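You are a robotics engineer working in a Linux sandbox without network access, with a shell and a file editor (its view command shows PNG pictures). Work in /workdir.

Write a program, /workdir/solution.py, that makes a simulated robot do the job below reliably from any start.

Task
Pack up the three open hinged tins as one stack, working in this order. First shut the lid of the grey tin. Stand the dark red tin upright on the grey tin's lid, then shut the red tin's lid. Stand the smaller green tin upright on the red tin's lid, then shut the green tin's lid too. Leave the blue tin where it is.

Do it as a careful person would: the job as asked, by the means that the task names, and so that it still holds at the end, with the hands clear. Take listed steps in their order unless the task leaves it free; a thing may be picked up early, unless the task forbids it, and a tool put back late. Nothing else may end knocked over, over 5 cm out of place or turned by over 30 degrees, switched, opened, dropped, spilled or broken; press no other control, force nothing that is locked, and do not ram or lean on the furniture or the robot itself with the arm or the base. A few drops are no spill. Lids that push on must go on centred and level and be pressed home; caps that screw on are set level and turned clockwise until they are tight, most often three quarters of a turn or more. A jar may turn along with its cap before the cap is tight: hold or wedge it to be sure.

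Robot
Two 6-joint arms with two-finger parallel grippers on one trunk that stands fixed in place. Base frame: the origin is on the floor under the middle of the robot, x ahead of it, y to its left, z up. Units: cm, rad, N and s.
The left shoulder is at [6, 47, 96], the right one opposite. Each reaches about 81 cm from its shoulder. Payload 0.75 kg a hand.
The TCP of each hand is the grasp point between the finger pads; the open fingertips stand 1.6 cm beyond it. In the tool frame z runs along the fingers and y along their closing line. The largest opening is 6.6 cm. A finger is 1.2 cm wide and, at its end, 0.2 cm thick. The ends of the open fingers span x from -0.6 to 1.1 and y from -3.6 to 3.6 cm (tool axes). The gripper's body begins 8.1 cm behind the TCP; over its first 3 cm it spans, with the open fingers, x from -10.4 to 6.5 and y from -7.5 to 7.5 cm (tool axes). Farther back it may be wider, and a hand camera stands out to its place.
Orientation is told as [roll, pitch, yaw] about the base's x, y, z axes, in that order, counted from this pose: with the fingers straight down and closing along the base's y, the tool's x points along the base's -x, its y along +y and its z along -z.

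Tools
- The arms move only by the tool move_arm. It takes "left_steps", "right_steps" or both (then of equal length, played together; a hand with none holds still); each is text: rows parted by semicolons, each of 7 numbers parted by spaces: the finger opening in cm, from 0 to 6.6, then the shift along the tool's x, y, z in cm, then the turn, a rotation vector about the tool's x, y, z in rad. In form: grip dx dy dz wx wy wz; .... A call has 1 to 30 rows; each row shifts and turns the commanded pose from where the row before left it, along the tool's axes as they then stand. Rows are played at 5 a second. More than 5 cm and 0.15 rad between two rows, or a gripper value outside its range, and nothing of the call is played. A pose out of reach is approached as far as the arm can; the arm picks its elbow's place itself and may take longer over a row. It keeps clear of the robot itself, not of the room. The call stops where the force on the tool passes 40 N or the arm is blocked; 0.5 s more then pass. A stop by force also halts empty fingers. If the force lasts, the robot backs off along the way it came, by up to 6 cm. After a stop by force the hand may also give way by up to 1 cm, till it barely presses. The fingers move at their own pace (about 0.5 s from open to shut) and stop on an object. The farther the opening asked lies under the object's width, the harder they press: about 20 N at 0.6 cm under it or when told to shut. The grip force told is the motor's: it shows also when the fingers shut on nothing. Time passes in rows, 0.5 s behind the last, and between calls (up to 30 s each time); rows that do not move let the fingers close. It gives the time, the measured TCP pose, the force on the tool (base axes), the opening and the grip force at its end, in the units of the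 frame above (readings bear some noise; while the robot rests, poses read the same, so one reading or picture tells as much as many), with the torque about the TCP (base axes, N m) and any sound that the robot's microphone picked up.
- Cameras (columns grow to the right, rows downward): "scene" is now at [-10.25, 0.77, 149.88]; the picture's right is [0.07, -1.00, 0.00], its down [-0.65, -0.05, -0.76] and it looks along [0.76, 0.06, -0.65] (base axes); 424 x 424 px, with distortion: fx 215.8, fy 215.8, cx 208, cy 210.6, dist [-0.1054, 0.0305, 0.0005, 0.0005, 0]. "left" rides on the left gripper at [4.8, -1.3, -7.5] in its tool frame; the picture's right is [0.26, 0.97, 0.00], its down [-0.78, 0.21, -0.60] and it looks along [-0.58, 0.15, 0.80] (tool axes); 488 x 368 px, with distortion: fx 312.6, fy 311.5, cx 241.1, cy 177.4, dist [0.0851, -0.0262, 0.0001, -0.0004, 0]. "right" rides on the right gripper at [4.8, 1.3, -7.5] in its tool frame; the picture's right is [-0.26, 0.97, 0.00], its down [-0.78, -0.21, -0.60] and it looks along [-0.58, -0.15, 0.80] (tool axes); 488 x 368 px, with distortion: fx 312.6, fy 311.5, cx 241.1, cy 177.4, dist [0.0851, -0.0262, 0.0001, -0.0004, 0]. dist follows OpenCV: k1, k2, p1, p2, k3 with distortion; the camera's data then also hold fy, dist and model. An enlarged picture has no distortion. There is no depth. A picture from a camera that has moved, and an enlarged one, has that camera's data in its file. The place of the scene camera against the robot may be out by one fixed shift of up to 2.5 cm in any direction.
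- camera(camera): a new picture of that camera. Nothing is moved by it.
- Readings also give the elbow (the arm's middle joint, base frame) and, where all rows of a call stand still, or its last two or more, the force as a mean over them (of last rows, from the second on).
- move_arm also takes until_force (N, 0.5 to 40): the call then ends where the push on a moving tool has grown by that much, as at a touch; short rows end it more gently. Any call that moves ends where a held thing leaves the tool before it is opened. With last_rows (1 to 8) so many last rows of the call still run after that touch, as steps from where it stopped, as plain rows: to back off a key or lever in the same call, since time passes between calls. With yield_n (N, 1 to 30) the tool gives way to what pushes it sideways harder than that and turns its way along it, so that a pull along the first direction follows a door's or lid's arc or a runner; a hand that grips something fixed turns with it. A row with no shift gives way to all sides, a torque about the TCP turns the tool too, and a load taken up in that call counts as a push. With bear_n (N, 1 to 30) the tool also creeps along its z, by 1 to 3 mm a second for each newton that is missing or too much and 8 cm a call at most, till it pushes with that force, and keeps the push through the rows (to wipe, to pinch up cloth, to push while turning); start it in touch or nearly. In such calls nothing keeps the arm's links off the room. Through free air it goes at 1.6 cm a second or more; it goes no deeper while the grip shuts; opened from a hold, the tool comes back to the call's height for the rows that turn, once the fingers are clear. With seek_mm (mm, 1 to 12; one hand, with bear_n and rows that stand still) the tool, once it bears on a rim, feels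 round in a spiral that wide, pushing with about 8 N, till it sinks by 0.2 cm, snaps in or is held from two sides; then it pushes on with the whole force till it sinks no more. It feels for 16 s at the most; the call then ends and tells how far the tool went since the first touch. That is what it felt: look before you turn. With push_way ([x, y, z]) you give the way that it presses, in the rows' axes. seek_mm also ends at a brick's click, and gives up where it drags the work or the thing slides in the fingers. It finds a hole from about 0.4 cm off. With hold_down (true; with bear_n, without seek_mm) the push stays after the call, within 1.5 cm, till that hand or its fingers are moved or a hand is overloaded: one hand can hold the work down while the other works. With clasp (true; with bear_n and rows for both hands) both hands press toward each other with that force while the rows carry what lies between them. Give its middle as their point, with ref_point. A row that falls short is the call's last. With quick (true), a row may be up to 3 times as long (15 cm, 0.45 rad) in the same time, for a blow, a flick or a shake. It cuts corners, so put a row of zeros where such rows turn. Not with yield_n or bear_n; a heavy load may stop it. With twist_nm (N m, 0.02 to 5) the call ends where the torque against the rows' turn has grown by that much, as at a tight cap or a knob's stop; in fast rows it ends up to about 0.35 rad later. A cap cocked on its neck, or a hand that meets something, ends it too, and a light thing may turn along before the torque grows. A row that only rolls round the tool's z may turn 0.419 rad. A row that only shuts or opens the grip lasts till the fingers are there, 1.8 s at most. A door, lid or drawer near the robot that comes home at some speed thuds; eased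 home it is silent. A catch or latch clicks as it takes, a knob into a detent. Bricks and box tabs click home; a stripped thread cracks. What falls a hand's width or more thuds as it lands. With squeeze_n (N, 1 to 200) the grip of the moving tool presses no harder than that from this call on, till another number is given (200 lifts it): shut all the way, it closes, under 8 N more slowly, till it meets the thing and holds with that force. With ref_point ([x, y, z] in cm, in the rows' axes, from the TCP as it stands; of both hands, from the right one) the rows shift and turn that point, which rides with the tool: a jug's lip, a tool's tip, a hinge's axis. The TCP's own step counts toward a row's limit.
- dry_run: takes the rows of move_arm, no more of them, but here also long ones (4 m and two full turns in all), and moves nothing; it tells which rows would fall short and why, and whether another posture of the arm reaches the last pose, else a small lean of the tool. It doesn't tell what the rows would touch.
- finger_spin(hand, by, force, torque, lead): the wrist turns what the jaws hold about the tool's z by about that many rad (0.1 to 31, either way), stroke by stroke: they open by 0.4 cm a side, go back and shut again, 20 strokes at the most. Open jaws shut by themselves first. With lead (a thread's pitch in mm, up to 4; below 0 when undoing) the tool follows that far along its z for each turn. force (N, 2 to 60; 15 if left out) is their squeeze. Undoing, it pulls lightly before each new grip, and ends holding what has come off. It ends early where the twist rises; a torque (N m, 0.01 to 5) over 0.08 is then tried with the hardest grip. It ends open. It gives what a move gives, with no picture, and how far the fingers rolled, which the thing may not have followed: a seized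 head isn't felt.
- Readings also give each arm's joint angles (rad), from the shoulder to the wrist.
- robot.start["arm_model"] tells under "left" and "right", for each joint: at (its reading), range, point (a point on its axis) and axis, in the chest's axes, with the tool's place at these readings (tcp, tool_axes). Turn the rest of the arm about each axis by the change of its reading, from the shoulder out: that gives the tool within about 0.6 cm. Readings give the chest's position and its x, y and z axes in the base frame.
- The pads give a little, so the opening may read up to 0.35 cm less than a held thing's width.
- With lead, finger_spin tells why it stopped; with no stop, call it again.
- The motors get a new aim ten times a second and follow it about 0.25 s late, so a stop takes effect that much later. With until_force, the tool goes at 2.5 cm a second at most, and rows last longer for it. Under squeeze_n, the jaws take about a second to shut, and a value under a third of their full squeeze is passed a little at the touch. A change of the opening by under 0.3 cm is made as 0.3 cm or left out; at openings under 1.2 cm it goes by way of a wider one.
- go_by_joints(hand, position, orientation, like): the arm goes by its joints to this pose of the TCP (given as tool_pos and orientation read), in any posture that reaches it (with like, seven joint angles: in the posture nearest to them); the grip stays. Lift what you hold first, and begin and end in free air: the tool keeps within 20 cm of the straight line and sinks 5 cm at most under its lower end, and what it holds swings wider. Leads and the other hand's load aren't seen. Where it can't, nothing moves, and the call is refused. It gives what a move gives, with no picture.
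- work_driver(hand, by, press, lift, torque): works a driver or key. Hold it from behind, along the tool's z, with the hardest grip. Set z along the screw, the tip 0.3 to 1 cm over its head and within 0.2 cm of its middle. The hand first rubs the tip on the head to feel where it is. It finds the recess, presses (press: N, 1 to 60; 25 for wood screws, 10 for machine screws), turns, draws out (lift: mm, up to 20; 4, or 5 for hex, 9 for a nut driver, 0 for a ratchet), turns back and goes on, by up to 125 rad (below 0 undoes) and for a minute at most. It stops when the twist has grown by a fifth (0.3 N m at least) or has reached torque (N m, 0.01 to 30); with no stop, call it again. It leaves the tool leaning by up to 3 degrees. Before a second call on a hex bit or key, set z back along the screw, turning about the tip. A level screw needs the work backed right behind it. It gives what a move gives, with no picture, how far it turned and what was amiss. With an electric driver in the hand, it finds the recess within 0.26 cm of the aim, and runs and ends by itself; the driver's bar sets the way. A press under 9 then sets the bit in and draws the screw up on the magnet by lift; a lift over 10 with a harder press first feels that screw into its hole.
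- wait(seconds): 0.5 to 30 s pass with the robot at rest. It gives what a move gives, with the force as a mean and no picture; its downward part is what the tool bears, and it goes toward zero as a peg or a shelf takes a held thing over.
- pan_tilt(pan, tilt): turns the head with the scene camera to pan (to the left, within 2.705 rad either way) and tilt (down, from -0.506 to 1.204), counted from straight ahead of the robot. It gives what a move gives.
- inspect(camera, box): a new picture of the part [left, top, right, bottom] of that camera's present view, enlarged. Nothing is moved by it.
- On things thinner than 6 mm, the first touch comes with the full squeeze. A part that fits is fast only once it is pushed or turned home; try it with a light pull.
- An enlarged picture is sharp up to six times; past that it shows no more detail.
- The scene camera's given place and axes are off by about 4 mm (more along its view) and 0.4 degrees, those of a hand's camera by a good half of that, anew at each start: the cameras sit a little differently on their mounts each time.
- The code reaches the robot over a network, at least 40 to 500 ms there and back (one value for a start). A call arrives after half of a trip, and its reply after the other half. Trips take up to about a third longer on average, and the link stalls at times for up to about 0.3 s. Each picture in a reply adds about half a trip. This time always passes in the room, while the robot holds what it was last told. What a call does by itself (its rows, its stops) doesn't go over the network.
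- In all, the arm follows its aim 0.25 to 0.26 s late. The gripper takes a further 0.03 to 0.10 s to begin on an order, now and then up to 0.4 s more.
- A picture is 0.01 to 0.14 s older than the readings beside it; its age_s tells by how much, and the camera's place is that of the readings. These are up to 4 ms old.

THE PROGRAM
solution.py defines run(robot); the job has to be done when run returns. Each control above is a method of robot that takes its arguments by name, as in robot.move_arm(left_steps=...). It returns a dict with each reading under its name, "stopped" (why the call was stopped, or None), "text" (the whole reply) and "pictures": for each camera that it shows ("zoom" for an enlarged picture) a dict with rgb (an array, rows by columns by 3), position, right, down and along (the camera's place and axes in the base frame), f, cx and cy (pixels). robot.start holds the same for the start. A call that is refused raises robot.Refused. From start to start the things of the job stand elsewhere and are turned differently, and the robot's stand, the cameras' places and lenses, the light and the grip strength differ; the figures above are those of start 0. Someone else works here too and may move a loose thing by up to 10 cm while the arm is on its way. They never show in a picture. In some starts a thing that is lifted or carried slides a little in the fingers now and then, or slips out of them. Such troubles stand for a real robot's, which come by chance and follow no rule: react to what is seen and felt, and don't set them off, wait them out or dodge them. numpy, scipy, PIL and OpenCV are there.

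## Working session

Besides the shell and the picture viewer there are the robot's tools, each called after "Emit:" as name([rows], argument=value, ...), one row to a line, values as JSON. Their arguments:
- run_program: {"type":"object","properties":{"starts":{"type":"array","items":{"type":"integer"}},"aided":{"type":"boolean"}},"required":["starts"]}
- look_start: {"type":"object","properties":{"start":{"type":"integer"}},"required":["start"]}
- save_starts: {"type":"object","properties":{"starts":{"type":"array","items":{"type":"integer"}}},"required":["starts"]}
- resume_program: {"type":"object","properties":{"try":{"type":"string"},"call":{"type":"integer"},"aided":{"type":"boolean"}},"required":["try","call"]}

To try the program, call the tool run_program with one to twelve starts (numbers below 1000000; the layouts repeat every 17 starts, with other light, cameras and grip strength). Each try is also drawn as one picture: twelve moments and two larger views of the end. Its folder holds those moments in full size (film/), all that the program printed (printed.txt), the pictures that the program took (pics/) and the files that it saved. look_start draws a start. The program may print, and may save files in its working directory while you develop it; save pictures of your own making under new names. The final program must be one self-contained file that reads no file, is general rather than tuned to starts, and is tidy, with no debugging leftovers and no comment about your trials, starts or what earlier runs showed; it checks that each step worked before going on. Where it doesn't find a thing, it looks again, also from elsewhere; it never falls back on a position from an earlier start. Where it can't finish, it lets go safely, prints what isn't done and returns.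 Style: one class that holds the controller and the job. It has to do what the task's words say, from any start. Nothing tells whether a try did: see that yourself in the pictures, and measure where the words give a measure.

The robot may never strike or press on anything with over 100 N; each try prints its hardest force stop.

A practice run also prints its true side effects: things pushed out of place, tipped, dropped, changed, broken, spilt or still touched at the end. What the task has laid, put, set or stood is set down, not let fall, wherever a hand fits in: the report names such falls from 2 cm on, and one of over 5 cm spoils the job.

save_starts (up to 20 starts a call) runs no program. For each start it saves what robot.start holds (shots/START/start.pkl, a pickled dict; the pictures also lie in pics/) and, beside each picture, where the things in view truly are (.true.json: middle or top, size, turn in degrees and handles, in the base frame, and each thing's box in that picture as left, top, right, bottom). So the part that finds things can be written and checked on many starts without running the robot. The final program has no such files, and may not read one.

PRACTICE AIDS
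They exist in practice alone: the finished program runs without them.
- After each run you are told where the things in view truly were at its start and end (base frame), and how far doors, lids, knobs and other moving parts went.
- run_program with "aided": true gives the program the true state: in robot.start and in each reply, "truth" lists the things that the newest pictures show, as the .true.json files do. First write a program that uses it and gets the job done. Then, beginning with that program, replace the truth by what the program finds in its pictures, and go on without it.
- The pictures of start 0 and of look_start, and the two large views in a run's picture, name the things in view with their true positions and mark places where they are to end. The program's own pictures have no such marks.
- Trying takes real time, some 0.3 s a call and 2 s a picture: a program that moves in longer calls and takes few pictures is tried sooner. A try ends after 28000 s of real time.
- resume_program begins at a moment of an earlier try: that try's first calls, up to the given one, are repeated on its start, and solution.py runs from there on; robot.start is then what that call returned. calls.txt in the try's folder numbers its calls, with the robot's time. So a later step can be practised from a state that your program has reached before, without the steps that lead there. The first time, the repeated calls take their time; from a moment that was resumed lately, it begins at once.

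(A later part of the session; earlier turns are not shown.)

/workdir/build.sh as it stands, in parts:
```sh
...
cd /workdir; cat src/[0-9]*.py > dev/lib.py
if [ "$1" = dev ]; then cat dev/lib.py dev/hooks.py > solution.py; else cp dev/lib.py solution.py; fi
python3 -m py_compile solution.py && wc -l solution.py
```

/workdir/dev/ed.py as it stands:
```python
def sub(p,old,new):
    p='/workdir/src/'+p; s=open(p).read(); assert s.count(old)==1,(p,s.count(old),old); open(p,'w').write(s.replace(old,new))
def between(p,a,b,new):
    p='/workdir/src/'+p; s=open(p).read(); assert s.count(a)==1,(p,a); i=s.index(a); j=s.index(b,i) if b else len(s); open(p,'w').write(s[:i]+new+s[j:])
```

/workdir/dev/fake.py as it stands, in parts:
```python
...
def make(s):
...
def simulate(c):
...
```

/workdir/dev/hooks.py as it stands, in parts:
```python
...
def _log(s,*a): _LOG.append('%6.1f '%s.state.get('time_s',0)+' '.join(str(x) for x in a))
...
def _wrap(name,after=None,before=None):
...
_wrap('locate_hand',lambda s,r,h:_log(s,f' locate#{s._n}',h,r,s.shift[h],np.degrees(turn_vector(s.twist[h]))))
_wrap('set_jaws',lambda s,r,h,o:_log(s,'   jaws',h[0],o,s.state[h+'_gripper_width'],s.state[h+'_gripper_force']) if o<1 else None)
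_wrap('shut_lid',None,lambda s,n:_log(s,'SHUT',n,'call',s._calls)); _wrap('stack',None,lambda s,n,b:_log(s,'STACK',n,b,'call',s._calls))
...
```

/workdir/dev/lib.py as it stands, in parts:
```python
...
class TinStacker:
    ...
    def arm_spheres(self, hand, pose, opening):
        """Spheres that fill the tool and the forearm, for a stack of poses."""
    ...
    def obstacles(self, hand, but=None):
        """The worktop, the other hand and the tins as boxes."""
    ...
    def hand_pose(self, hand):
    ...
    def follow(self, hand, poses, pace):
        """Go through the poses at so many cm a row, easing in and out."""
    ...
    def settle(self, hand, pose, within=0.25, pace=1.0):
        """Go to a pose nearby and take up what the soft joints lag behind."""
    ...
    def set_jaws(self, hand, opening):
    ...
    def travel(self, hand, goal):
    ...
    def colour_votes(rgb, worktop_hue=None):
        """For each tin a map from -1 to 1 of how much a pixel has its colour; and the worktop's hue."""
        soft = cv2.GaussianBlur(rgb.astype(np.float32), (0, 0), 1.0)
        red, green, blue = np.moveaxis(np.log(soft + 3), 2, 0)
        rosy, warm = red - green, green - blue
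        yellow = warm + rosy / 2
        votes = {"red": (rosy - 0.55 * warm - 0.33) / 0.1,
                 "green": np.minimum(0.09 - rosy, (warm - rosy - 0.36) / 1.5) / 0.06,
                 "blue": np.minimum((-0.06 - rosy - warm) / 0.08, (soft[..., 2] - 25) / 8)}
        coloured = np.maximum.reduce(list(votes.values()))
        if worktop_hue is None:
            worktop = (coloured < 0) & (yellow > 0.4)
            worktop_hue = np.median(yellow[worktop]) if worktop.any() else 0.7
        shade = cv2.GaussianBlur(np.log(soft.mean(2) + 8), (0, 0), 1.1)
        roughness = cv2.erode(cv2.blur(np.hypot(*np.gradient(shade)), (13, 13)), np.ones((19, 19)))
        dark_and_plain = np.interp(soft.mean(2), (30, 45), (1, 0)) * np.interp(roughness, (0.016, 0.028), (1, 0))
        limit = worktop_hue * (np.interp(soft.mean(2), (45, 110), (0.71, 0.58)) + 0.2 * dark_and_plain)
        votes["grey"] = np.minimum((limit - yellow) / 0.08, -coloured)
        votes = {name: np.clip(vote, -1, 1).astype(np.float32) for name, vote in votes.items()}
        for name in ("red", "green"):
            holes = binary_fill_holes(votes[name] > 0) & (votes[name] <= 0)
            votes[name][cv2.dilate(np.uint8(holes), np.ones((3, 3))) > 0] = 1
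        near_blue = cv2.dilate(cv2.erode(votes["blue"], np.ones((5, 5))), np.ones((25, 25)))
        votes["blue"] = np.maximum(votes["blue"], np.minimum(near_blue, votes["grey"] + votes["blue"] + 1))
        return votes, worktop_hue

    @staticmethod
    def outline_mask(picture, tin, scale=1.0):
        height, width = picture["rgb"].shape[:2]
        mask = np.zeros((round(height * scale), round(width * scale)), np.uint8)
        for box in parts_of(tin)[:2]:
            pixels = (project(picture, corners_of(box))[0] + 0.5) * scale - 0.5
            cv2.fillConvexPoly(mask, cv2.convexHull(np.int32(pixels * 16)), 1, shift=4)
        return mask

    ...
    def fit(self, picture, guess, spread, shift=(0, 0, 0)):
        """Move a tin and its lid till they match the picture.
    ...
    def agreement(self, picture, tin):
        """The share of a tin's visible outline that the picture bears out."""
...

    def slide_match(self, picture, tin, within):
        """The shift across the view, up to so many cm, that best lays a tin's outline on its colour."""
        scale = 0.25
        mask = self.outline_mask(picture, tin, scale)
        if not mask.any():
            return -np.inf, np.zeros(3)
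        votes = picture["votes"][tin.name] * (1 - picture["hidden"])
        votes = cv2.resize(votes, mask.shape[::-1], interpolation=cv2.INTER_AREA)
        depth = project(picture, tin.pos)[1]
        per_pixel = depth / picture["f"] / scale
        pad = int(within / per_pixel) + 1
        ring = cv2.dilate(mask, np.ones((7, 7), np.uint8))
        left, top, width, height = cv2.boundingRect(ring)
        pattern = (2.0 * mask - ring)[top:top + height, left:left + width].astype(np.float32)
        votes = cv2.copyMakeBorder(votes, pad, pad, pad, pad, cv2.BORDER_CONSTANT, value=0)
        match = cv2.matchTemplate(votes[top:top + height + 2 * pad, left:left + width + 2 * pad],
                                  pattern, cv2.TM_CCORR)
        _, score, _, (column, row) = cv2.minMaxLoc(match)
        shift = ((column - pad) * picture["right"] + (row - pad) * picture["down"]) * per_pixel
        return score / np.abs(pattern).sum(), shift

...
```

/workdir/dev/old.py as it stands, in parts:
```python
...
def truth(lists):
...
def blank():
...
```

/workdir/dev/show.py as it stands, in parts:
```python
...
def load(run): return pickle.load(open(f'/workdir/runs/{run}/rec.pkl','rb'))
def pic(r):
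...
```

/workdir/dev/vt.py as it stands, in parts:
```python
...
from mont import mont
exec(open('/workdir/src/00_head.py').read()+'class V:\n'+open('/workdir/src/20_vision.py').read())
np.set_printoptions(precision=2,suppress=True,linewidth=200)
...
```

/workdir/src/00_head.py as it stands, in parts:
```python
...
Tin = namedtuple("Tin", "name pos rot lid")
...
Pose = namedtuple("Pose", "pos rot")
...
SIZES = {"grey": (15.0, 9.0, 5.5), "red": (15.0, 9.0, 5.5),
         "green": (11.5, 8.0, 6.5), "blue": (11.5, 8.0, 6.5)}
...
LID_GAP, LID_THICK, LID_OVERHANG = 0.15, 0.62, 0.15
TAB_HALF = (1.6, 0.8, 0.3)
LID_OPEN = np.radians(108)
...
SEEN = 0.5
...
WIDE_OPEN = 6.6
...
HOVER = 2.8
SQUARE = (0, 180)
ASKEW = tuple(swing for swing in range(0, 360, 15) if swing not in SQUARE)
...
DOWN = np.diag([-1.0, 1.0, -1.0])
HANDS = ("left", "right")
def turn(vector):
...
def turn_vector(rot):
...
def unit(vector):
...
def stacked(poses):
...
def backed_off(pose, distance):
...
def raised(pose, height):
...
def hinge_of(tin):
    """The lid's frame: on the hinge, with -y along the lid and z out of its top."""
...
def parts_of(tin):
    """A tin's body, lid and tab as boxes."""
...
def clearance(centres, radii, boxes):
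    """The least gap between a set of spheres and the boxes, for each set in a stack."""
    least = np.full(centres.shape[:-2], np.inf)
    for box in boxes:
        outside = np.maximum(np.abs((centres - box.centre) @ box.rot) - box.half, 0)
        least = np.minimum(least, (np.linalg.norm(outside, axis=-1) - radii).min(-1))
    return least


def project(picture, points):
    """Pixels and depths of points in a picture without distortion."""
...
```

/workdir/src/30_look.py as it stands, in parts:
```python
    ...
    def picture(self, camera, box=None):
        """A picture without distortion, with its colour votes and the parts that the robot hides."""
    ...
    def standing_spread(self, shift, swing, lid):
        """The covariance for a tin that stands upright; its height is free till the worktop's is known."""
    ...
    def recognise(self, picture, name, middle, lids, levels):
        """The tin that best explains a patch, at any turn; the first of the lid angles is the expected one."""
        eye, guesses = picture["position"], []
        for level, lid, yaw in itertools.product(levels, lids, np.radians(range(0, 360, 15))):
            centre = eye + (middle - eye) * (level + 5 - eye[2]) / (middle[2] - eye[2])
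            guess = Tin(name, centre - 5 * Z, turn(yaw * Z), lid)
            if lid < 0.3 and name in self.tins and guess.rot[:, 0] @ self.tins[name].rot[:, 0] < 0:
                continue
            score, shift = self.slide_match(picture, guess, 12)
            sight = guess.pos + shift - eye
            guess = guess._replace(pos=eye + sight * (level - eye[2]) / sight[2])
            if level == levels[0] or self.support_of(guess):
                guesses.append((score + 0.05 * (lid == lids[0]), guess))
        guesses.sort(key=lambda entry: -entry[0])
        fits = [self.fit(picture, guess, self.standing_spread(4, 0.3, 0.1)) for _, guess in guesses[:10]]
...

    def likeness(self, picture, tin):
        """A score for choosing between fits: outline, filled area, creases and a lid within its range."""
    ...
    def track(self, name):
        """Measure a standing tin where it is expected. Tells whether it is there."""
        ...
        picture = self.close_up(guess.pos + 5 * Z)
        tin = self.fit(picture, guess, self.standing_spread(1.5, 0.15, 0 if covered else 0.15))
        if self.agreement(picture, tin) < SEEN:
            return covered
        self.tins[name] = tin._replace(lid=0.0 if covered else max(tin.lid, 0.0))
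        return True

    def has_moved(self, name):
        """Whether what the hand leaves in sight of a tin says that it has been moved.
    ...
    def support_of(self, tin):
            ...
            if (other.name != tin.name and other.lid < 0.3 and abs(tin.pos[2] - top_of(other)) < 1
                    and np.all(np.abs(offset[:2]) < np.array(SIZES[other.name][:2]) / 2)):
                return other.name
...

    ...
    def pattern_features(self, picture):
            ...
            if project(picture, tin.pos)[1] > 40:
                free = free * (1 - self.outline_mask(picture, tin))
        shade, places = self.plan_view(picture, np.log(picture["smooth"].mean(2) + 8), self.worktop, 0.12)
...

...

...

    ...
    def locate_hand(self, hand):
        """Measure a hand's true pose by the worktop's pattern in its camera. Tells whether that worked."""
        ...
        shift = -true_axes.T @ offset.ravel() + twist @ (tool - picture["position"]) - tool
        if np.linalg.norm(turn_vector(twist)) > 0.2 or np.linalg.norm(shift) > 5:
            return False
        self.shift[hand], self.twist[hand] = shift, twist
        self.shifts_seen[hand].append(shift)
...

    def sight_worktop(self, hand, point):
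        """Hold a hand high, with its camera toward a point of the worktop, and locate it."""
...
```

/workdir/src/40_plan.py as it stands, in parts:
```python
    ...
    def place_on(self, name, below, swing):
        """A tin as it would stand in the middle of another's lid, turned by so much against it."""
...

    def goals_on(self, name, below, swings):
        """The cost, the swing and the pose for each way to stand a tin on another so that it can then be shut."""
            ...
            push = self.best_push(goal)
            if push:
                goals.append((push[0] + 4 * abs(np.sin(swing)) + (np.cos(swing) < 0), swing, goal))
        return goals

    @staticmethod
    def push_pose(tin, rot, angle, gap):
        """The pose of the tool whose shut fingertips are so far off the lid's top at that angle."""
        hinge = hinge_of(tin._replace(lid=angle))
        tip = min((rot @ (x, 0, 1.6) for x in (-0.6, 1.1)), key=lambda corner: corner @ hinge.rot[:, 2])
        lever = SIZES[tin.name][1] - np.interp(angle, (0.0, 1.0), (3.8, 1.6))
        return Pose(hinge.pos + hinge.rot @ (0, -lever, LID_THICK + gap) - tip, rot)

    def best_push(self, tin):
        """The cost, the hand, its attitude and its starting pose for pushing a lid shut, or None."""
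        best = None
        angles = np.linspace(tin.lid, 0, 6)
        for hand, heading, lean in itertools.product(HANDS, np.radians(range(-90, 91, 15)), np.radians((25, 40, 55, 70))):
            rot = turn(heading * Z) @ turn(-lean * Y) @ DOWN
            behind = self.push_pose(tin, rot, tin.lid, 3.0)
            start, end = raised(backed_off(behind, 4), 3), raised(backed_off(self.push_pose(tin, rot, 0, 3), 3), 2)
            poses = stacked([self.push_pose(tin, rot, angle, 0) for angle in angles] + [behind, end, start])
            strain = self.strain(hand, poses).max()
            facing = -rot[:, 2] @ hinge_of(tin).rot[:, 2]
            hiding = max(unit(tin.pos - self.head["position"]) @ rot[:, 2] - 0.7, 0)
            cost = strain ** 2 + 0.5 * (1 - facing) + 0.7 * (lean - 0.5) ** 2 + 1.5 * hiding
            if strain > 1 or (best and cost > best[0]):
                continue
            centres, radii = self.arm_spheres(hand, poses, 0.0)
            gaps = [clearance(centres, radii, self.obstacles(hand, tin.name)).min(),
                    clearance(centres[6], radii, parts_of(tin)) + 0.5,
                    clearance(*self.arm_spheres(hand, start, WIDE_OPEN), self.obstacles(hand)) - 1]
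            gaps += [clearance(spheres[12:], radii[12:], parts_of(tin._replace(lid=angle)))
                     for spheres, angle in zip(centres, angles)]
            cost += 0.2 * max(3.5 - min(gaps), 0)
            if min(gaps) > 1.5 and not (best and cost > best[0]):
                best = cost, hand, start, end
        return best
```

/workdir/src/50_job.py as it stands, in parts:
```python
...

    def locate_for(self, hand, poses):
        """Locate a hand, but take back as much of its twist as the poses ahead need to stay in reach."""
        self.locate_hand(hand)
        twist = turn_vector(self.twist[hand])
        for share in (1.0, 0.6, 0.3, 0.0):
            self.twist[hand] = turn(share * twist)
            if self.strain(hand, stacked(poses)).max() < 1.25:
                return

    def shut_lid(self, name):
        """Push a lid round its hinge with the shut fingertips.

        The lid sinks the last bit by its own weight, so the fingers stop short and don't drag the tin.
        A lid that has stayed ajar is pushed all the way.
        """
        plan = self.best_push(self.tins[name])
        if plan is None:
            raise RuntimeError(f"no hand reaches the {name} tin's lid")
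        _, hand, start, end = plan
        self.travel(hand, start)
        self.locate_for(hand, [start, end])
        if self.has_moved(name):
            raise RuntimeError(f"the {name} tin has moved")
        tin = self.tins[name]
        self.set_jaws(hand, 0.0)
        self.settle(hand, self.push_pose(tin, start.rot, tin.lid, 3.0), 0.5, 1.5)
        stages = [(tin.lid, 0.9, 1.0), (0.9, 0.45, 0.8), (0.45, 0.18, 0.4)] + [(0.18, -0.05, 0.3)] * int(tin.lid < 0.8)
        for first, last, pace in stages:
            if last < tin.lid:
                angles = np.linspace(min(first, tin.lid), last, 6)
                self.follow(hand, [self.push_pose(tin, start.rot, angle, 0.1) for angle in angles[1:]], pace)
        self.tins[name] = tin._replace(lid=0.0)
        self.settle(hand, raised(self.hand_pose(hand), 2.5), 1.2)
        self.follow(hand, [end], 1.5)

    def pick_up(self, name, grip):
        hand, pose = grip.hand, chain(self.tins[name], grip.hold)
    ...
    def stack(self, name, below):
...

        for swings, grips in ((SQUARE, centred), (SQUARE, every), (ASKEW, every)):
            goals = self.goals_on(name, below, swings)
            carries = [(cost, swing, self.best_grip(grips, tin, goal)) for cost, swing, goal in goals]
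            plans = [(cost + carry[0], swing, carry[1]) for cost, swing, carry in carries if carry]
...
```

View /workdir/pics/s.png

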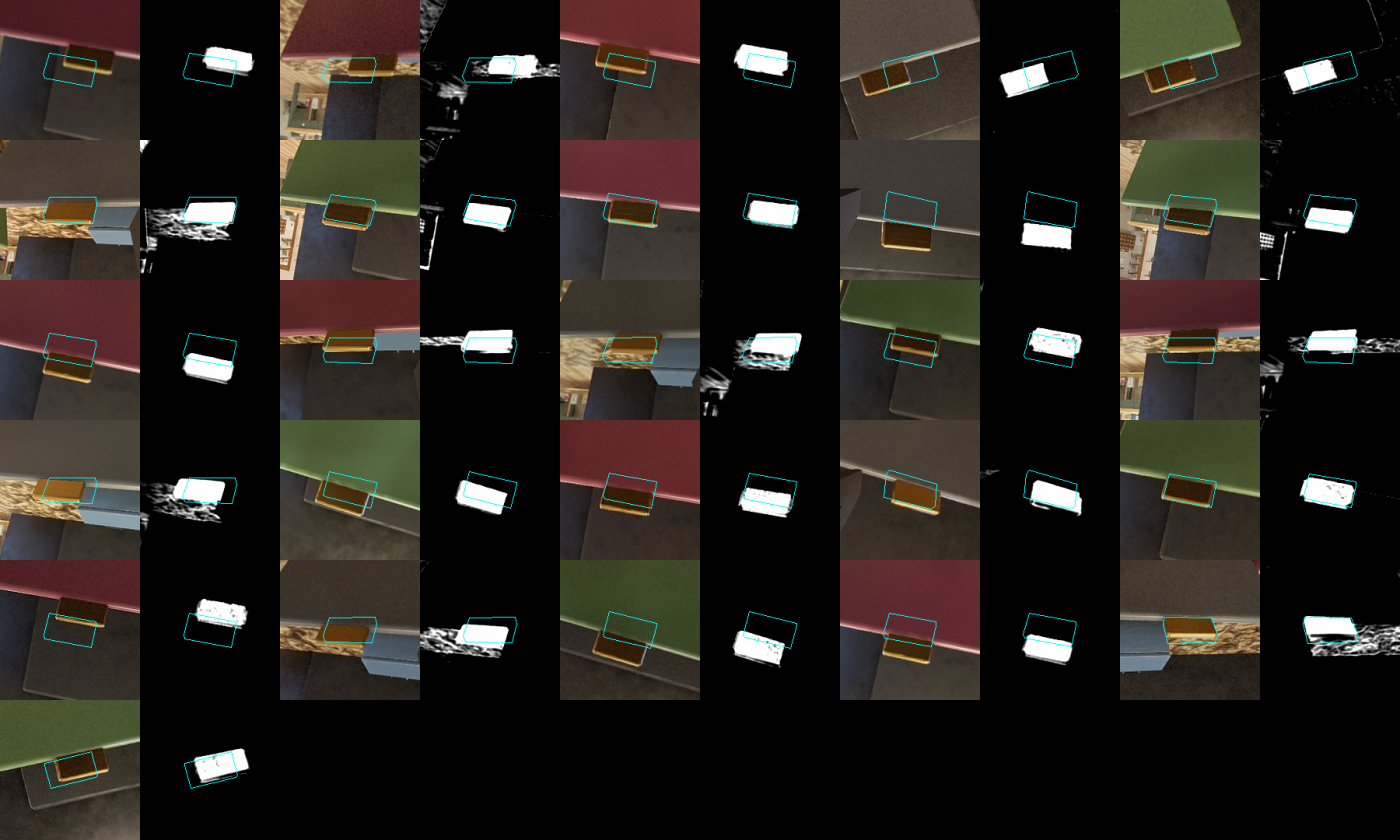

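```bash
cd /workdir/dev && python3 - <<'E'
from ed import *
import re
sub('00_head.py','TAB_HALF = (1.6, 0.8, 0.3)','TAB_HALF = (1.55, 0.75, 0.3)')
sub('00_head.py','SQUARE = (0, 180)','''# The way of the fingertips in shutting a lid: its angle in degrees, how far beyond its edge, how far off it.
# A light tin slides unless the first part is pushed by the tab, where the lever is longest.
PUSH = ((108, 0.9, 3.5), (108, 0.9, 1.3), (95, 0.7, 0.0), (82, 0.6, 0.0), (82, 0.4, 1.6), (82, -1.6, 1.4),
        (70, -1.6, 0.0), (55, -1.7, 0.0), (40, -2.3, 0.0), (25, -2.9, 0.0), (12, -3.4, 0.1), (0, -3.8, 0.3))
SQUARE = (0, 180)''')
sub('20_vision.py','''"""For each tin a map from -1 to 1 of how much a pixel has its colour; and the worktop's hue."""''','''"""For each tin and for brass a map from -1 to 1 of how much a pixel has its colour; and the worktop's hue."""''')
sub('20_vision.py','''        votes = {name: np.clip(vote''','''        votes["brass"] = np.minimum.reduce([(yellow - 0.9) / 0.2, (rosy - 0.15) / 0.08, -votes["red"]])
        votes = {name: np.clip(vote''')
sub('20_vision.py','def outline_mask(picture, tin, scale=1.0):','def outline_mask(picture, boxes, scale=1.0):')
sub('20_vision.py','''        for box in parts_of(tin)[:2]:
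            pixels = (project''','''        for box in boxes:
            pixels = (project''')
sub('20_vision.py','''    def slide_match(self, picture, tin, within):
        """The shift across the view, up to so many cm, that best lays a tin's outline on its colour."""
        scale = 0.25
        mask = self.outline_mask(picture, tin, scale)
''','''    def slide_tin(self, picture, tin, within):
        return self.slide_match(picture, parts_of(tin)[:2], tin.name, within)

    def slide_match(self, picture, boxes, colour, within):
        """The score and the shift across the view, up to so many cm, that best lay the boxes' outline on a colour."""
        scale = 0.25
        mask = self.outline_mask(picture, boxes, scale)
''')
sub('20_vision.py','picture["votes"][tin.name] * (1 - picture["hidden"])','picture["votes"][colour] * (1 - picture["hidden"])')
sub('20_vision.py','depth = project(picture, tin.pos)[1]','depth = project(picture, boxes[0].centre)[1]')
s=open('/workdir/src/30_look.py').read().replace('self.slide_match(','self.slide_tin('); open('/workdir/src/30_look.py','w').write(s)
sub('30_look.py','self.outline_mask(picture, tin)','self.outline_mask(picture, parts_of(tin)[:2])')
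sub('30_look.py','''            if agreement > SEEN or (agreement > 0.3 and self.slide_tin(picture, tin, 0)[0] > 0.75):
''','''            if agreement > SEEN or (name == "grey" and agreement > 0.3 and self.slide_tin(picture, tin, 0)[0] > 0.75):
''')
sub('30_look.py','''        tin = self.fit(picture, guess, self.standing_spread(1.5, 0.15, 0 if covered else 0.15))
        if self.agreement(picture, tin) < SEEN:
            return covered
        self.tins[name] = tin._replace(lid=0.0 if covered else max(tin.lid, 0.0))
''','''        lids = [0.0] if covered else np.linspace(0, LID_OPEN, 9)
        fits = [self.fit(picture, guess._replace(lid=lid), self.standing_spread(1.5, 0.15, 0 if covered else 0.15))
                for lid in lids]
        tin = max(fits, key=lambda fit: self.likeness(picture, fit) + 0.1 * (abs(fit.lid - guess.lid) < 0.1))
        if self.agreement(picture, tin) < SEEN:
            return covered
        self.tins[name] = tin._replace(lid=0.0 if covered else max(tin.lid, 0.0))
''')
sub('30_look.py','np.all(np.abs(offset[:2]) < np.array(SIZES[other.name][:2]) / 2)):','np.all(np.abs(offset[:2]) < np.array(SIZES[other.name][:2]) / 2 + 2.5)):')
sub('30_look.py','''        if np.linalg.norm(turn_vector(twist)) > 0.2 or np.linalg.norm(shift) > 5:
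            return False
''','''        usual, scatter = (np.median(self.shifts_seen[hand], axis=0), 2) if self.shifts_seen[hand] else (0, 5)
        if np.linalg.norm(turn_vector(twist)) > 0.2 or np.linalg.norm(shift - usual) > scatter:
            return False
''')
sub('30_look.py','''    def sight_worktop(self''','''    def locate_by_tab(self, hand, tin):
        """Correct the shift of a hand that faces an open lid by where its camera shows the lid's tab."""
        tab = parts_of(tin)[2]
        tab = tab._replace(centre=tab.centre - self.shift[hand])
        score, miss = self.slide_match(self.picture(hand), [tab], "brass", 2.5)
        if score > 0.3:
            self.shift[hand] = self.shift[hand] - miss

    def sight_worktop(self''')
between('40_plan.py','    @staticmethod\n    def push_pose',None,'''    @staticmethod
    def push_way(tin, rot):
        """The poses in which the shut fingertips of a tool, held at one attitude, push a lid round its hinge."""
        way = []
        for angle, beyond, gap in PUSH:
            hinge = hinge_of(tin._replace(lid=np.radians(angle)))
            tip = min((rot @ (x, 0, 1.6) for x in (-0.6, 1.1)), key=lambda corner: corner @ hinge.rot[:, 2])
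            way.append(Pose(hinge.pos + hinge.rot @ (0, -SIZES[tin.name][1] - beyond, LID_THICK + gap) - tip, rot))
        return way

    def best_push(self, tin):
        """The cost, the hand, and its poses before and after pushing a lid shut, or None."""
        best, tin = None, tin._replace(lid=LID_OPEN)
        for hand, heading, lean in itertools.product(HANDS, np.radians(range(-90, 91, 15)), np.radians((25, 40, 55, 70))):
            rot = turn(heading * Z) @ turn(-lean * Y) @ DOWN
            way = self.push_way(tin, rot)
            start, end = raised(backed_off(way[0], 3.5), 1), raised(backed_off(way[-1], 3), 4.5)
            poses = stacked([*way, end, start])
            strain = self.strain(hand, poses).max()
            facing = -rot[:, 2] @ hinge_of(tin).rot[:, 2]
            hiding = max(unit(tin.pos - self.head["position"]) @ rot[:, 2] - 0.7, 0)
            cost = strain ** 2 + 0.5 * (1 - facing) + 0.7 * (lean - 0.5) ** 2 + 1.5 * hiding + 5 * (strain > 1)
            if strain > 1.3 or (best and cost > best[0]):
                continue
            centres, radii = self.arm_spheres(hand, poses, 0.0)
            gaps = [clearance(centres, radii, self.obstacles(hand, tin.name)).min(),
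                    clearance(*self.arm_spheres(hand, way[0], WIDE_OPEN), self.obstacles(hand)) + 0.7,
                    clearance(*self.arm_spheres(hand, start, WIDE_OPEN), self.obstacles(hand)) - 1]
            gaps += [clearance(spheres[12:], radii[12:], parts_of(tin._replace(lid=np.radians(angle))))
                     for spheres, (angle, _, _) in zip(centres, PUSH)]
            cost += 0.2 * max(3.5 - min(gaps), 0) + 5 * (min(gaps) < 1.5)
            if min(gaps) > 0.7 and not (best and cost > best[0]):
                best = cost, hand, start, end
        return best

''')
between('50_job.py','    def shut_lid','    def pick_up','''    def shut_lid(self, name):
        """Push a lid round its hinge with the shut fingertips; one that has stayed ajar is pushed farther."""
        tin = self.tins[name]
        plan = self.best_push(tin)
        if plan is None:
            raise RuntimeError(f"no hand reaches the {name} tin's lid")
        _, hand, start, end = plan
        behind, near, *strokes = self.push_way(tin, start.rot)
        self.travel(hand, start)
        if self.has_moved(name):
            raise RuntimeError(f"the {name} tin has moved")
        self.settle(hand, behind, 0.5, 1.5)
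        if tin.lid > LID_OPEN - 0.2:
            self.locate_by_tab(hand, tin)
        else:
            strokes.append(raised(strokes[-1], -0.8))
        self.set_jaws(hand, 0.0)
        self.settle(hand, near, 0.3)
        for pose in strokes:
            self.follow(hand, [pose], 0.7)
        self.tins[name] = tin._replace(lid=0.0)
        self.settle(hand, raised(self.hand_pose(hand), 2.5), 1.2)
        self.follow(hand, [end], 1.5)

''')
between('50_job.py','    def locate_for','    def shut_lid','''    def locate_for(self, hand, poses):
        """Locate a hand, but take back as much of its twist as the poses ahead need to stay in reach."""
        self.locate_hand(hand)
        twist = turn_vector(self.twist[hand])
        for share in (1.0, 0.6, 0.3, 0.0):
            self.twist[hand] = turn(share * twist)
            if self.strain(hand, stacked(poses)).max() < 1.25:
                return

''')
s=open('hooks.py').read()
s=s.replace("_wrap('set_jaws'","_wrap('slide_match',lambda s,r,p,b,c,w:_log(s,f' tab#{s._n}','%.2f'%r[0],r[1]) if c=='brass' else None)\n_wrap('set_jaws'"); open('hooks.py','w').write(s)
E
cd .. && ./build.sh dev && cd dev && cat > t9.py <<'E'
from old import *
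D=pickle.load(open('tab.pkl','rb')); o=[]
for run,name,r,sh in D:
    p=pic(r); t=Tin(*r['tins'][name]); tab=parts_of(t)[2]; tab=tab._replace(centre=tab.centre-sh)
    sc,m=blank().slide_match(p,[tab],'brass',2.5); o.append('%.2f/%.1f'%(sc,np.linalg.norm(m)))
print(*o)
E
python3 t9.py; cat > ttrack.py <<'E'
from old import *
from multiprocessing import Pool
def one(d):
    rec=pickle.load(open(d+'/rec.pkl','rb')); o=[]; worst=0; n=0
    for r in rec:
        if r.get('tag')=='track' and r['fit'][0]!='blue':
            name=r['fit'][0]; T=truth([r['truth']])
            if name not in T: continue
            p=pic(r); c=blank(); c.worktop=r['worktop']; c.tins={n:Tin(*t) for n,t in r['tins'].items()}; c.close_up=lambda *a:p
            ok=c.track(name); e=abs(np.degrees(c.tins[name].lid-T[name].lid)); n+=1
            if e>2.5 or not ok: o.append(f"{name} {ok} {np.degrees(c.tins[name].lid):.0f}/{np.degrees(T[name].lid):.0f}")
            else: worst=max(worst,e)
    return d[-11:]+f' n {n} worst {worst:.1f} '+', '.join(o[:5])
cv2.setNumThreads(1)
print(*Pool(2).map(one,sorted(glob.glob('/workdir/runs/009_start*')+glob.glob('/workdir/runs/012_start*'))),sep='\n')
E
OMP_NUM_THREADS=1 python3 ttrack.py; OMP_NUM_THREADS=1 python3 fake.py | sed 's/\[[^]]*\]/./g'
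```

```text
1224 solution.py
0.41/1.7 0.58/1.0 0.55/1.5 0.58/1.4 0.60/0.8 0.56/0.7 0.47/1.5 0.64/1.5 0.68/1.2 0.51/0.7 0.44/0.4 0.54/0.6 0.61/0.6 0.50/0.5 0.44/0.4 0.61/0.5 0.29/1.5 0.51/0.7 0.61/0.8 0.52/0.5 0.43/1.0 0.46/0.8 0.51/0.5 0.60/0.6 0.48/0.7 0.45/0.2 0.48/0.8 0.41/2.1 0.53/0.5 0.63/0.2 0.48/0.8 0.45/0.8 0.51/0.6 0.42/0.4 0.46/0.9 0.62/0.9 0.31/0.6 0.51/0.2 0.52/0.3 0.49/0.9 0.43/1.2 0.50/1.4 0.45/0.5 0.42/1.5 0.51/1.2 0.52/0.5 0.44/1.0 0.62/0.6 0.43/0.6 0.45/0.7 0.49/0.9
/009_start3 n 24 worst 1.7 
/009_start4 n 24 worst 1.7 
/009_start5 n 24 worst 1.1 
/009_start6 n 42 worst 1.1 
/009_start7 n 24 worst 1.5 
/009_start8 n 24 worst 1.1 green True 105/108
012_start10 n 51 worst 1.9 green False 0/53, green False 1/53, green True 48/53, green True 48/53, green True 48/53
012_start11 n 24 worst 0.9 
012_start12 n 21 worst 1.4 
012_start13 n 21 worst 1.2 
012_start15 n 21 worst 1.1 
012_start16 n 51 worst 1.2 green False 0/99, green False 109/99, green False 110/99, green True 108/99, green True 107/99
/012_start6 n 24 worst 1.4 
/012_start9 n 21 worst 1.1 
0 l55h15/0.8 . l55h-15/0.7 . l55h-30/7.1 1s
1 l40h-30/0.9 . l55h-15/0.8 . . l55h-30/0.8 1s
2 r70h15/0.8 . l55h-15/0.7 . l70h-15/0.7 1s
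3 l55h15/0.9 . l55h-15/0.7 . . l70h-15/0.8 1s
4 l40h-30/0.9 . l55h-15/0.8 . . l70h-15/0.8 1s
5 r70h15/0.8 . l55h-15/0.7 . . l70h-15/0.7 2s
6 l70h15/0.9 . l55h-15/0.7 . . l70h-15/0.8 2s
7 l55h15/0.8 . l40h-15/0.8 . . l55h-15/0.7 3s
8 l40h-30/0.9 . l55h0/0.8 . . l55h-15/0.7 1s
9 r40h15/0.8 . r55h15/0.7 . r70h15/0.9 1s
10 r70h15/0.8 . l55h-15/0.7 . l70h-15/0.7 1s
11 l70h0/1.0 . l55h-15/0.8 . . l70h-15/0.8 2s
12 l40h-30/0.9 . l55h-15/0.8 . l55h-30/0.8 1s
13 l55h15/0.8 . l55h0/0.8 . l55h-15/0.7 1s
14 r70h15/0.9 . l70h-15/1.1 . . r70h30/1.3 1s
15 l40h-30/0.9 . l55h-15/0.8 . l70h-15/0.8 1s
16 l40h-30/0.9 . l55h-15/0.7 . . l70h-15/0.8 4s
```

```bash
cd /workdir/dev && python3 - <<'E'
from ed import *
sub('30_look.py','''self.slide_match(self.picture(hand), [tab], "brass", 2.5)
        if score > 0.3:''','''self.slide_match(dict(self.picture(hand), hidden=0), [tab], "brass", 2.5)
        if score > 0.45:''')
sub('40_plan.py','''    def goals_on(self, name, below, swings):''','''    def goals_on(self, name, below, swings, dearest_push):''')
sub('40_plan.py','''            if push:
                goals.append''','''            if push and push[0] < dearest_push:
                goals.append''')
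sub('40_plan.py','+ 5 * (strain > 1)','+ AWKWARD * (strain > 1)')
sub('40_plan.py','+ 5 * (min(gaps) < 1.5)','+ AWKWARD * (min(gaps) < 1.5)')
sub('00_head.py','''SQUARE = (0, 180)
ASKEW = tuple(swing for swing in range(0, 360, 15) if swing not in SQUARE)
''','''AWKWARD = 5.0
SQUARE, ANY_SWING = (0, 180), range(0, 360, 15)
''')
sub('50_job.py','''        for swings, grips in ((SQUARE, centred), (SQUARE, every), (ASKEW, every)):
            goals = self.goals_on(name, below, swings)
''','''        for grips, *limits in ((centred, SQUARE, AWKWARD), (every, SQUARE, AWKWARD), (every, ANY_SWING, np.inf)):
            goals = self.goals_on(name, below, *limits)
''')
E
cd .. && ./build.sh dev && cd dev && sed -i "s/slide_match(p,/slide_match(dict(p,hidden=0),/" t9.py && python3 t9.py;  OMP_NUM_THREADS=1 python3 fake.py | sed 's/\[[^]]*\]/./g' | head -1
```

```text
1224 solution.py
0.71/1.4 0.75/1.2 0.72/1.5 0.70/1.7 0.83/0.9 0.68/0.5 0.69/2.0 0.67/1.7 0.74/1.3 0.76/0.4 0.67/0.5 0.75/0.6 0.74/0.5 0.68/0.2 0.73/0.3 0.73/0.2 0.71/1.8 0.68/0.9 0.73/0.6 0.75/0.5 0.73/1.3 0.72/0.9 0.71/0.6 0.79/0.6 0.69/0.6 0.69/0.5 0.79/0.6 0.86/2.2 0.73/0.6 0.78/0.3 0.69/0.8 0.75/0.6 0.80/0.9 0.74/0.8 0.77/0.9 0.77/0.7 0.71/0.7 0.76/0.0 0.83/0.3 0.70/0.7 0.75/1.3 0.83/1.2 0.71/0.9 0.73/1.3 0.79/1.5 0.75/0.5 0.75/1.3 0.74/0.5 0.63/0.4 0.73/0.5 0.79/0.8
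0 l55h15/0.8 . l55h-15/0.7 . l55h-30/7.1 1s
```

Emit:
run_program(starts=[10,15,16,5], aided=true)

```text
start 10: the program ran to its end; ended at 331 s after 226 calls; force stops 0; side effects: none; picture: runs/016_start10/film.png
truly, at the start (base frame, cm): pocket change tin lid middle [28.5, 5.0, 101.4], turned to 108.0 degrees (shut 0.0, open 108.0); mending tin middle [32.8, 23.0, 94.2], turned 90.0 degrees; mending tin lid middle [26.5, 23.0, 101.4], turned to 108.0 degrees (shut 0.0, open 108.0); plant label tin middle [43.7, -21.3, 94.7], turned 54.0 degrees; plant label tin lid middle [39.1, -18.0, 101.9], turned to 108.0 degrees (shut 0.0, open 108.0); thread spool middle [34.1, 18.1, 93.6], turned 97.0 degrees; pan cabinet drawer middle [48.5, 39.0, 77.0], slid to 0.0 (shut 0.0, open 39.2)
truly, at the end (base frame, cm): pocket change tin lid middle [35.0, 5.0, 97.3], turned to -0.0 degrees (shut 0.0, open 108.0); mending tin middle [34.7, 5.3, 100.5], turned 91.0 degrees; mending tin lid middle [34.9, 5.3, 103.6], turned to -0.0 degrees (shut 0.0, open 108.0); plant label tin middle [35.1, 5.3, 107.3], turned 90.0 degrees; plant label tin lid middle [35.3, 5.3, 110.9], turned to -0.0 degrees (shut 0.0, open 108.0)
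truly, parts that move: pocket change tin lid turns from 0 (shut) to 108 (open) degrees: 108 at the start, -0 to 108 on the way, -0 at the end; mending tin lid turns from 0 (shut) to 108 (open) degrees: 108 at the start, -0 to 108 on the way, -0 at the end; plant label tin lid turns from 0 (shut) to 108 (open) degrees: 108 at the start, -0 to 108 on the way, -0 at the end; pan cabinet drawer slides from 0 (shut) to 392 (open) mm: 0 at the start, 0 to 0 on the way, 0 at the end; flower bulb tin lid turns from 0 (shut) to 108 (open) degrees: -0 at the start, -0 to -0 on the way, -0 at the end; food box cabinet drawer slides from 0 (shut) to 392 (open) mm: 0 at the start, 0 to 0 on the way, 0 at the end
The three tins are stacked and shut.

start 15: the program ran to its end; ended at 216 s after 189 calls; force stops 0; side effects: none; picture: runs/016_start15/film.png
truly, at the start (base frame, cm): pocket change tin lid middle [40.4, 5.0, 101.4], turned to 108.0 degrees (shut 0.0, open 108.0); mending tin middle [44.7, 23.0, 94.2], turned 90.0 degrees; mending tin lid middle [38.4, 23.0, 101.4], turned to 108.0 degrees (shut 0.0, open 108.0); plant label tin middle [45.5, -23.4, 94.7], turned 92.0 degrees; plant label tin lid middle [39.9, -23.6, 101.9], turned to 108.0 degrees (shut 0.0, open 108.0); pan cabinet drawer middle [48.5, 39.0, 77.0], slid to 0.0 (shut 0.0, open 39.2)
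truly, at the end (base frame, cm): pocket change tin lid middle [46.9, 5.0, 97.3], turned to -0.0 degrees (shut 0.0, open 108.0); mending tin middle [47.0, 5.2, 100.5], turned 91.0 degrees; mending tin lid middle [47.2, 5.2, 103.6], turned to -0.0 degrees (shut 0.0, open 108.0); plant label tin middle [47.2, 5.1, 107.3], turned 89.0 degrees; plant label tin lid middle [47.5, 5.1, 110.9], turned to -0.0 degrees (shut 0.0, open 108.0)
truly, parts that move: pocket change tin lid turns from 0 (shut) to 108 (open) degrees: 108 at the start, -0 to 108 on the way, -0 at the end; mending tin lid turns from 0 (shut) to 108 (open) degrees: 108 at the start, -0 to 108 on the way, -0 at the end; plant label tin lid turns from 0 (shut) to 108 (open) degrees: 108 at the start, -0 to 108 on the way, -0 at the end; pan cabinet drawer slides from 0 (shut) to 392 (open) mm: 0 at the start, 0 to 0 on the way, 0 at the end; flower bulb tin lid turns from 0 (shut) to 108 (open) degrees: -0 at the start, -0 to -0 on the way, -0 at the end; food box cabinet drawer slides from 0 (shut) to 392 (open) mm: 0 at the start, 0 to 0 on the way, 0 at the end
The three tins are stacked and shut.

start 16: the program ran to its end; ended at 350 s after 233 calls; force stops 0; side effects: none; picture: runs/016_start16/film.png
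truly, at the start (base frame, cm): pocket change tin lid middle [46.7, 10.0, 101.4], turned to 108.0 degrees (shut 0.0, open 108.0); mending tin middle [51.0, 28.0, 94.2], turned 90.0 degrees; mending tin lid middle [44.7, 28.0, 101.4], turned to 108.0 degrees (shut 0.0, open 108.0); plant label tin middle [49.7, -9.4, 94.7], turned 61.0 degrees; plant label tin lid middle [44.8, -6.7, 101.9], turned to 108.0 degrees (shut 0.0, open 108.0); thread spool middle [52.3, 23.1, 93.6], turned 97.0 degrees; thread spool middle [52.3, 27.4, 93.6], turned 83.0 degrees; pocket change tin middle [53.0, 10.0, 94.2], turned 90.0 degrees
truly, at the end (base frame, cm): pocket change tin lid middle [53.2, 10.0, 97.3], turned to -0.0 degrees (shut 0.0, open 108.0); mending tin middle [53.3, 10.4, 100.5], turned 89.0 degrees; mending tin lid middle [53.4, 10.4, 103.6], turned to -0.0 degrees (shut 0.0, open 108.0); plant label tin middle [53.8, 10.6, 107.3], turned 90.0 degrees; plant label tin lid middle [54.0, 10.6, 110.9], turned to -0.0 degrees (shut 0.0, open 108.0)
truly, parts that move: pocket change tin lid turns from 0 (shut) to 108 (open) degrees: 108 at the start, -0 to 108 on the way, -0 at the end; mending tin lid turns from 0 (shut) to 108 (open) degrees: 108 at the start, -0 to 108 on the way, -0 at the end; plant label tin lid turns from 0 (shut) to 108 (open) degrees: 108 at the start, -0 to 108 on the way, -0 at the end; food box cabinet drawer slides from 0 (shut) to 392 (open) mm: 0 at the start, 0 to 0 on the way, 0 at the end; flower bulb tin lid turns from 0 (shut) to 108 (open) degrees: -0 at the start, -0 to -0 on the way, -0 at the end; pan cabinet drawer slides from 0 (shut) to 392 (open) mm: 0 at the start, 0 to 0 on the way, 0 at the end
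The three tins are stacked and shut.

start 5: the program ran to its end; ended at 292 s after 230 calls; force stops 0; side effects: none; picture: runs/016_start5/film.png
truly, at the start (base frame, cm): pocket change tin lid middle [32.1, 5.0, 101.4], turned to 108.0 degrees (shut 0.0, open 108.0); mending tin middle [36.4, 23.0, 94.2], turned 90.0 degrees; mending tin lid middle [30.1, 23.0, 101.4], turned to 108.0 degrees (shut 0.0, open 108.0); plant label tin middle [40.3, -14.2, 94.7], turned -10.0 degrees; plant label tin lid middle [41.3, -8.7, 101.9], turned to 108.0 degrees (shut 0.0, open 108.0); thread spool middle [37.7, 22.4, 93.6], turned 83.0 degrees; thread spool middle [37.7, 18.1, 93.6], turned 97.0 degrees; plant label middle [39.8, -16.4, 92.0], turned -10.0 degrees; plant label middle [40.1, -14.5, 92.0], turned -9.0 degrees; plant label middle [40.4, -12.5, 92.0], turned -10.0 degrees; pan cabinet drawer middle [48.5, 39.0, 77.0], slid to 0.0 (shut 0.0, open 39.2)
truly, at the end (base frame, cm): pocket change tin lid middle [38.6, 5.0, 97.3], turned to -0.0 degrees (shut 0.0, open 108.0); mending tin middle [38.4, 5.0, 100.5], turned 91.0 degrees; mending tin lid middle [38.6, 5.0, 103.6], turned to -0.0 degrees (shut 0.0, open 108.0); plant label tin middle [38.9, 4.7, 107.3], turned 90.0 degrees; plant label tin lid middle [39.1, 4.8, 110.9], turned to -0.0 degrees (shut 0.0, open 108.0)
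truly, parts that move: pocket change tin lid turns from 0 (shut) to 108 (open) degrees: 108 at the start, -0 to 108 on the way, -0 at the end; mending tin lid turns from 0 (shut) to 108 (open) degrees: 108 at the start, -0 to 108 on the way, -0 at the end; plant label tin lid turns from 0 (shut) to 108 (open) degrees: 108 at the start, -0 to 108 on the way, -0 at the end; pan cabinet drawer slides from 0 (shut) to 392 (open) mm: 0 at the start, 0 to 0 on the way, 0 at the end; flower bulb tin lid turns from 0 (shut) to 108 (open) degrees: -0 at the start, -0 to -0 on the way, -0 at the end; food box cabinet drawer slides from 0 (shut) to 392 (open) mm: 0 at the start, 0 to 0 on the way, 0 at the end
The three tins are stacked and shut.
```

```bash
cd /workdir && python3 dev/sum.py 016; grep -h "tab#" runs/016_start*/log.txt; sed -n '/SHUT green/,$p' runs/016_start16/log.txt | sed 's/  */ /g' | cut -c1-120 | head -22; cd dev; cat > t10.py <<'E'
from fake import *
c=make(0); c.tins['grey']=c.tins['grey']._replace(lid=0.)
c.tins['red']=c.place_on('red','grey',0.)._replace(lid=0.)
print(c.tins['green'].pos)
for sw in (0,np.pi):
    g=c.place_on('green','red',sw); p=c.best_push(g); print(p and p[:2])
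g=c.place_on('green','red',0)
for hand,heading,lean in itertools.product(['left'],(-30,-15,0),(40,55,70)):
    rot = turn(np.radians(heading) * Z) @ turn(-np.radians(lean) * Y) @ DOWN; way=c.push_way(g,rot); start, end = raised(backed_off(way[0], 3.5), 1), raised(backed_off(way[-1], 3), 4.5)
    print(heading,lean,c.strain(hand,stacked([*way,end,start])).max(), clearance(*c.arm_spheres(hand, way[0], WIDE_OPEN), c.obstacles(hand)), clearance(*c.arm_spheres(hand, start, WIDE_OPEN), c.obstacles(hand)))
print(*simulate(make(0)))
E
python3 t10.py
```

```text
== 016_start10 maxF 23 maxstr 0.78
 72.0 MOVE red left  z [-0.34 -0.28 -0.9 ] x [ 0.94 -0.1 -0.33] 6.0
     rel  [34.8, 5.4] foot 97.85 yaw 91.0 tilt 1 lid 108.0 w 0.65
 175.9 MOVE green right  z [ 0.17 -0.29 -0.94] x [-0.98 -0.05 -0.17] 6.0
     rel  [42.3, -22.4] foot 91.55 yaw 90.0 tilt 1 lid 108.0 w 0.65
 228.4 MOVE green right  z [ 0.87 -0.14 -0.48] x [0.5 0.25 0.83] 6.0
     rel  [35.0, 5.3] foot 104.15 yaw 90.0 tilt 1 lid 107.6 w 0.65
== 016_start15 maxF 28 maxstr 0.79
 55.9 MOVE red left  z [-0.64 -0.22 -0.73] x [-0.77 0.19 0.62] 6.0
 71.6 held#32 red [45.56 22.65 94.32] yaw 89.8 tilt 1.6 lid 107.3 ag 0.57 TRUE [44.6, 23.1] foot 93.45 yaw 90.0 tilt 1 lid 108.0 w 0.64
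     rel  [47.0, 5.2] foot 97.75 yaw 91.0 tilt 1 lid 108.0 w 0.64
 131.5 MOVE green right  z [ 0.94 -0.1 -0.33] x [0.34 0.28 0.9 ] 6.0
     rel  [47.3, 5.1] foot 104.25 yaw 90.0 tilt 1 lid 108.0 w 0.64
== 016_start16 maxF 26 maxstr 0.81
 75.9 MOVE red left  z [-0.64 -0.23 -0.73] x [-0.77 0.19 0.61] 6.0
 116.1 held#39 red [ 51.92 9.01 100.68] yaw 89.9 tilt 0.1 lid 108.3 ag 0.58 TRUE [53.1, 10.0] foot 99.15 yaw 90.0 tilt 0 lid 108.0 w 0.67
     rel  [53.1, 10.3] foot 98.05 yaw 90.0 tilt 1 lid 108.0 w 0.66
 184.5 MOVE green right  z [ 0.5 -0.26 -0.83] x [-0.87 -0.15 -0.48] 6.0
     rel  [47.3, -8.9] foot 91.55 yaw 89.0 tilt 2 lid 107.7 w 0.66
 241.7 MOVE green left  z [-0.94 -0.1 -0.33] x [ 0.34 -0.26 -0.9 ] 6.0
 251.1 locate#62 left False [-1.37 -0.75 2.2 ] [0. 0. 0.]
     rel  [53.8, 10.6] foot 104.05 yaw 90.0 tilt 0 lid 108.0 w 0.66
== 016_start5 maxF 24 maxstr 0.77
 65.0 MOVE red left  z [-0.5 -0.26 -0.83] x [ 0.87 -0.15 -0.48] 6.0
     rel  [38.6, 5.1] foot 97.95 yaw 91.0 tilt 0 lid 108.0 w 0.64
 156.8 MOVE green right  z [ 0.17 0. -0.98] x [-0.98 -0. -0.17] 4.4
     rel  [38.8, -17.3] foot 91.45 yaw 31.0 tilt 0 lid 108.0 w 0.22
 205.2 MOVE green right  z [ 0.87 -0.15 -0.48] x [-0.5 -0.26 -0.83] 6.0
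 212.5 locate#62 right False [-1.01 -1.67 1.42] [0. 0. 0.]
     rel  [38.9, 4.8] foot 104.05 yaw 90.0 tilt 0 lid 108.0 w 0.64
  38.8  tab#24 0.83 [-0.53  1.29  1.41]
 142.0  tab#45 0.78 [ 0.09  0.72 -0.87]
 296.0  tab#77 0.83 [ 0.34  0.83 -0.93]
  27.1  tab#24 0.76 [ 0.12  0.76 -0.63]
 104.3  tab#45 0.67 [ 0.11  0.81 -1.27]
 187.5  tab#67 0.86 [ 0.5   0.87 -1.51]
  42.8  tab#24 0.83 [-0.12 -0.74  0.62]
 151.4  tab#46 0.72 [-0.1  -0.58  1.6 ]
 315.9  tab#78 0.80 [-0.54 -0.57  1.75]
  33.9  tab#24 0.73 [-0.54  0.04  1.7 ]
 126.4  tab#46 0.75 [0.01 0.26 1.2 ]
 261.3  tab#78 0.80 [-0.36  0.23  1.36]
 305.3 SHUT green call 208
 312.4 mv l [ 37.56 10.93 121.39] err [-0.43 0.19 0.57] 0.8 F 4 str 0.00
 312.4 moved?#77 False green [ 53.06 9.57 105.37] yaw 89.7 tilt 0.0 lid 107.0 ag 0.90 TRUE [53.8, 10.6] foot 104.05 yaw 
 314.9 mv l [ 40.74 10.08 119.19] err [-0.28 -0.32 -0.59] 0.8 F 15 str 0.00
 315.9 mv l [ 40.74 10.08 119.19] err [ 0.14 -0.08 -0.13] 0.3 F 14 str 0.00
 315.9 tab#78 0.80 [-0.54 -0.57 1.75]
 318.4 jaws l 0.0 0.0 19.0
 320.0 mv l [ 42.83 10.06 119.87] err [-0.27 -0.03 0.01] 0.4 F 17 str 0.00
 322.3 mv l [ 46.03 10.04 120.62] err [0.08 0.21 0.01] 0.1 F 16 str 0.00
 324.0 mv l [ 47.99 10.03 120.61] err [-0.07 -0.12 0.03] 0.4 F 17 str 0.02
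 325.6 mv l [ 46.38 10.04 120.63] err [ 0.82 -0.65 -1.26] 1.2 F 18 str 0.00
 327.1 mv l [ 46.3 10.04 118.62] err [ 0.07 0.07 -0.17] 0.5 F 20 str 0.00
 329.2 mv l [ 49.58 9.88 119.83] err [-0.85 0.68 1.46] 1.4 F 18 str 0.02
 331.2 mv l [ 51.08 9.87 119.12] err [ 0.08 -0.16 -0.04] 0.1 F 18 str 0.12
 332.9 mv l [ 51.94 9.86 117.74] err [ 0.07 -0.11 0.69] 0.9 F 7 str 0.10
 334.8 mv l [ 52.33 9.86 116.32] err [0.01 0.15 0.05] 0.3 F 6 str 0.14
 336.3 mv l [ 52.32 9.86 115.26] err [ 0.11 0.1 -0.23] 0.2 F 7 str 0.21
 337.3 mv l [ 52.17 9.86 114.52] err [ 0.18 0.06 -0.25] 0.2 F 7 str 0.24
 339.0 ~ heard: thud
 339.0 mv l [ 52.35 9.93 116.77] err [-0.04 -0.17 -0.85] 0.8 F 15 str 0.14
 340.9 mv l [ 49.45 10.59 120.05] err [ 0.4 -0.51 -1.61] 2.1 F 8 str 0.02
 345.0 mv l [ 26.64 46.24 120.19] err [ 0.23 0.63 -0.04] 2.9 F 14 str 0.69
[ 36.  -15.5  91.4]
(np.float64(0.6224612695561085), 'left')
(np.float64(1.2713518101107368), 'left')
-30 40 0.4322688159400989 14.128838840094017 18.267568216550387
-30 55 0.027840608940217546 13.874093517399626 17.610598421783795
-30 70 0.6760774479081783 13.619341541847282 16.786231848997804
-15 40 0.6623598002253828 14.506554623053681 18.760335999454682
-15 55 0.0 14.253516014864458 18.179549955772146
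-15 70 0.0 13.99411459607977 17.415967544277446
0 40 1.0802693006028177 14.938314050289232 19.244435850555405
0 55 0.3157766480357195 14.688640568164413 18.71869582520839
0 70 0.0 14.427770197895514 18.000577776107907
l55h15/0.8 [red l lid x0 tilt27 camdn s0.0/0.0 ->(41,10,90)] l55h-15/0.7 [green l wall x1 tilt50 camdn s0.8/0.0 ->(41,10,-90)] l55h-30/7.1
```

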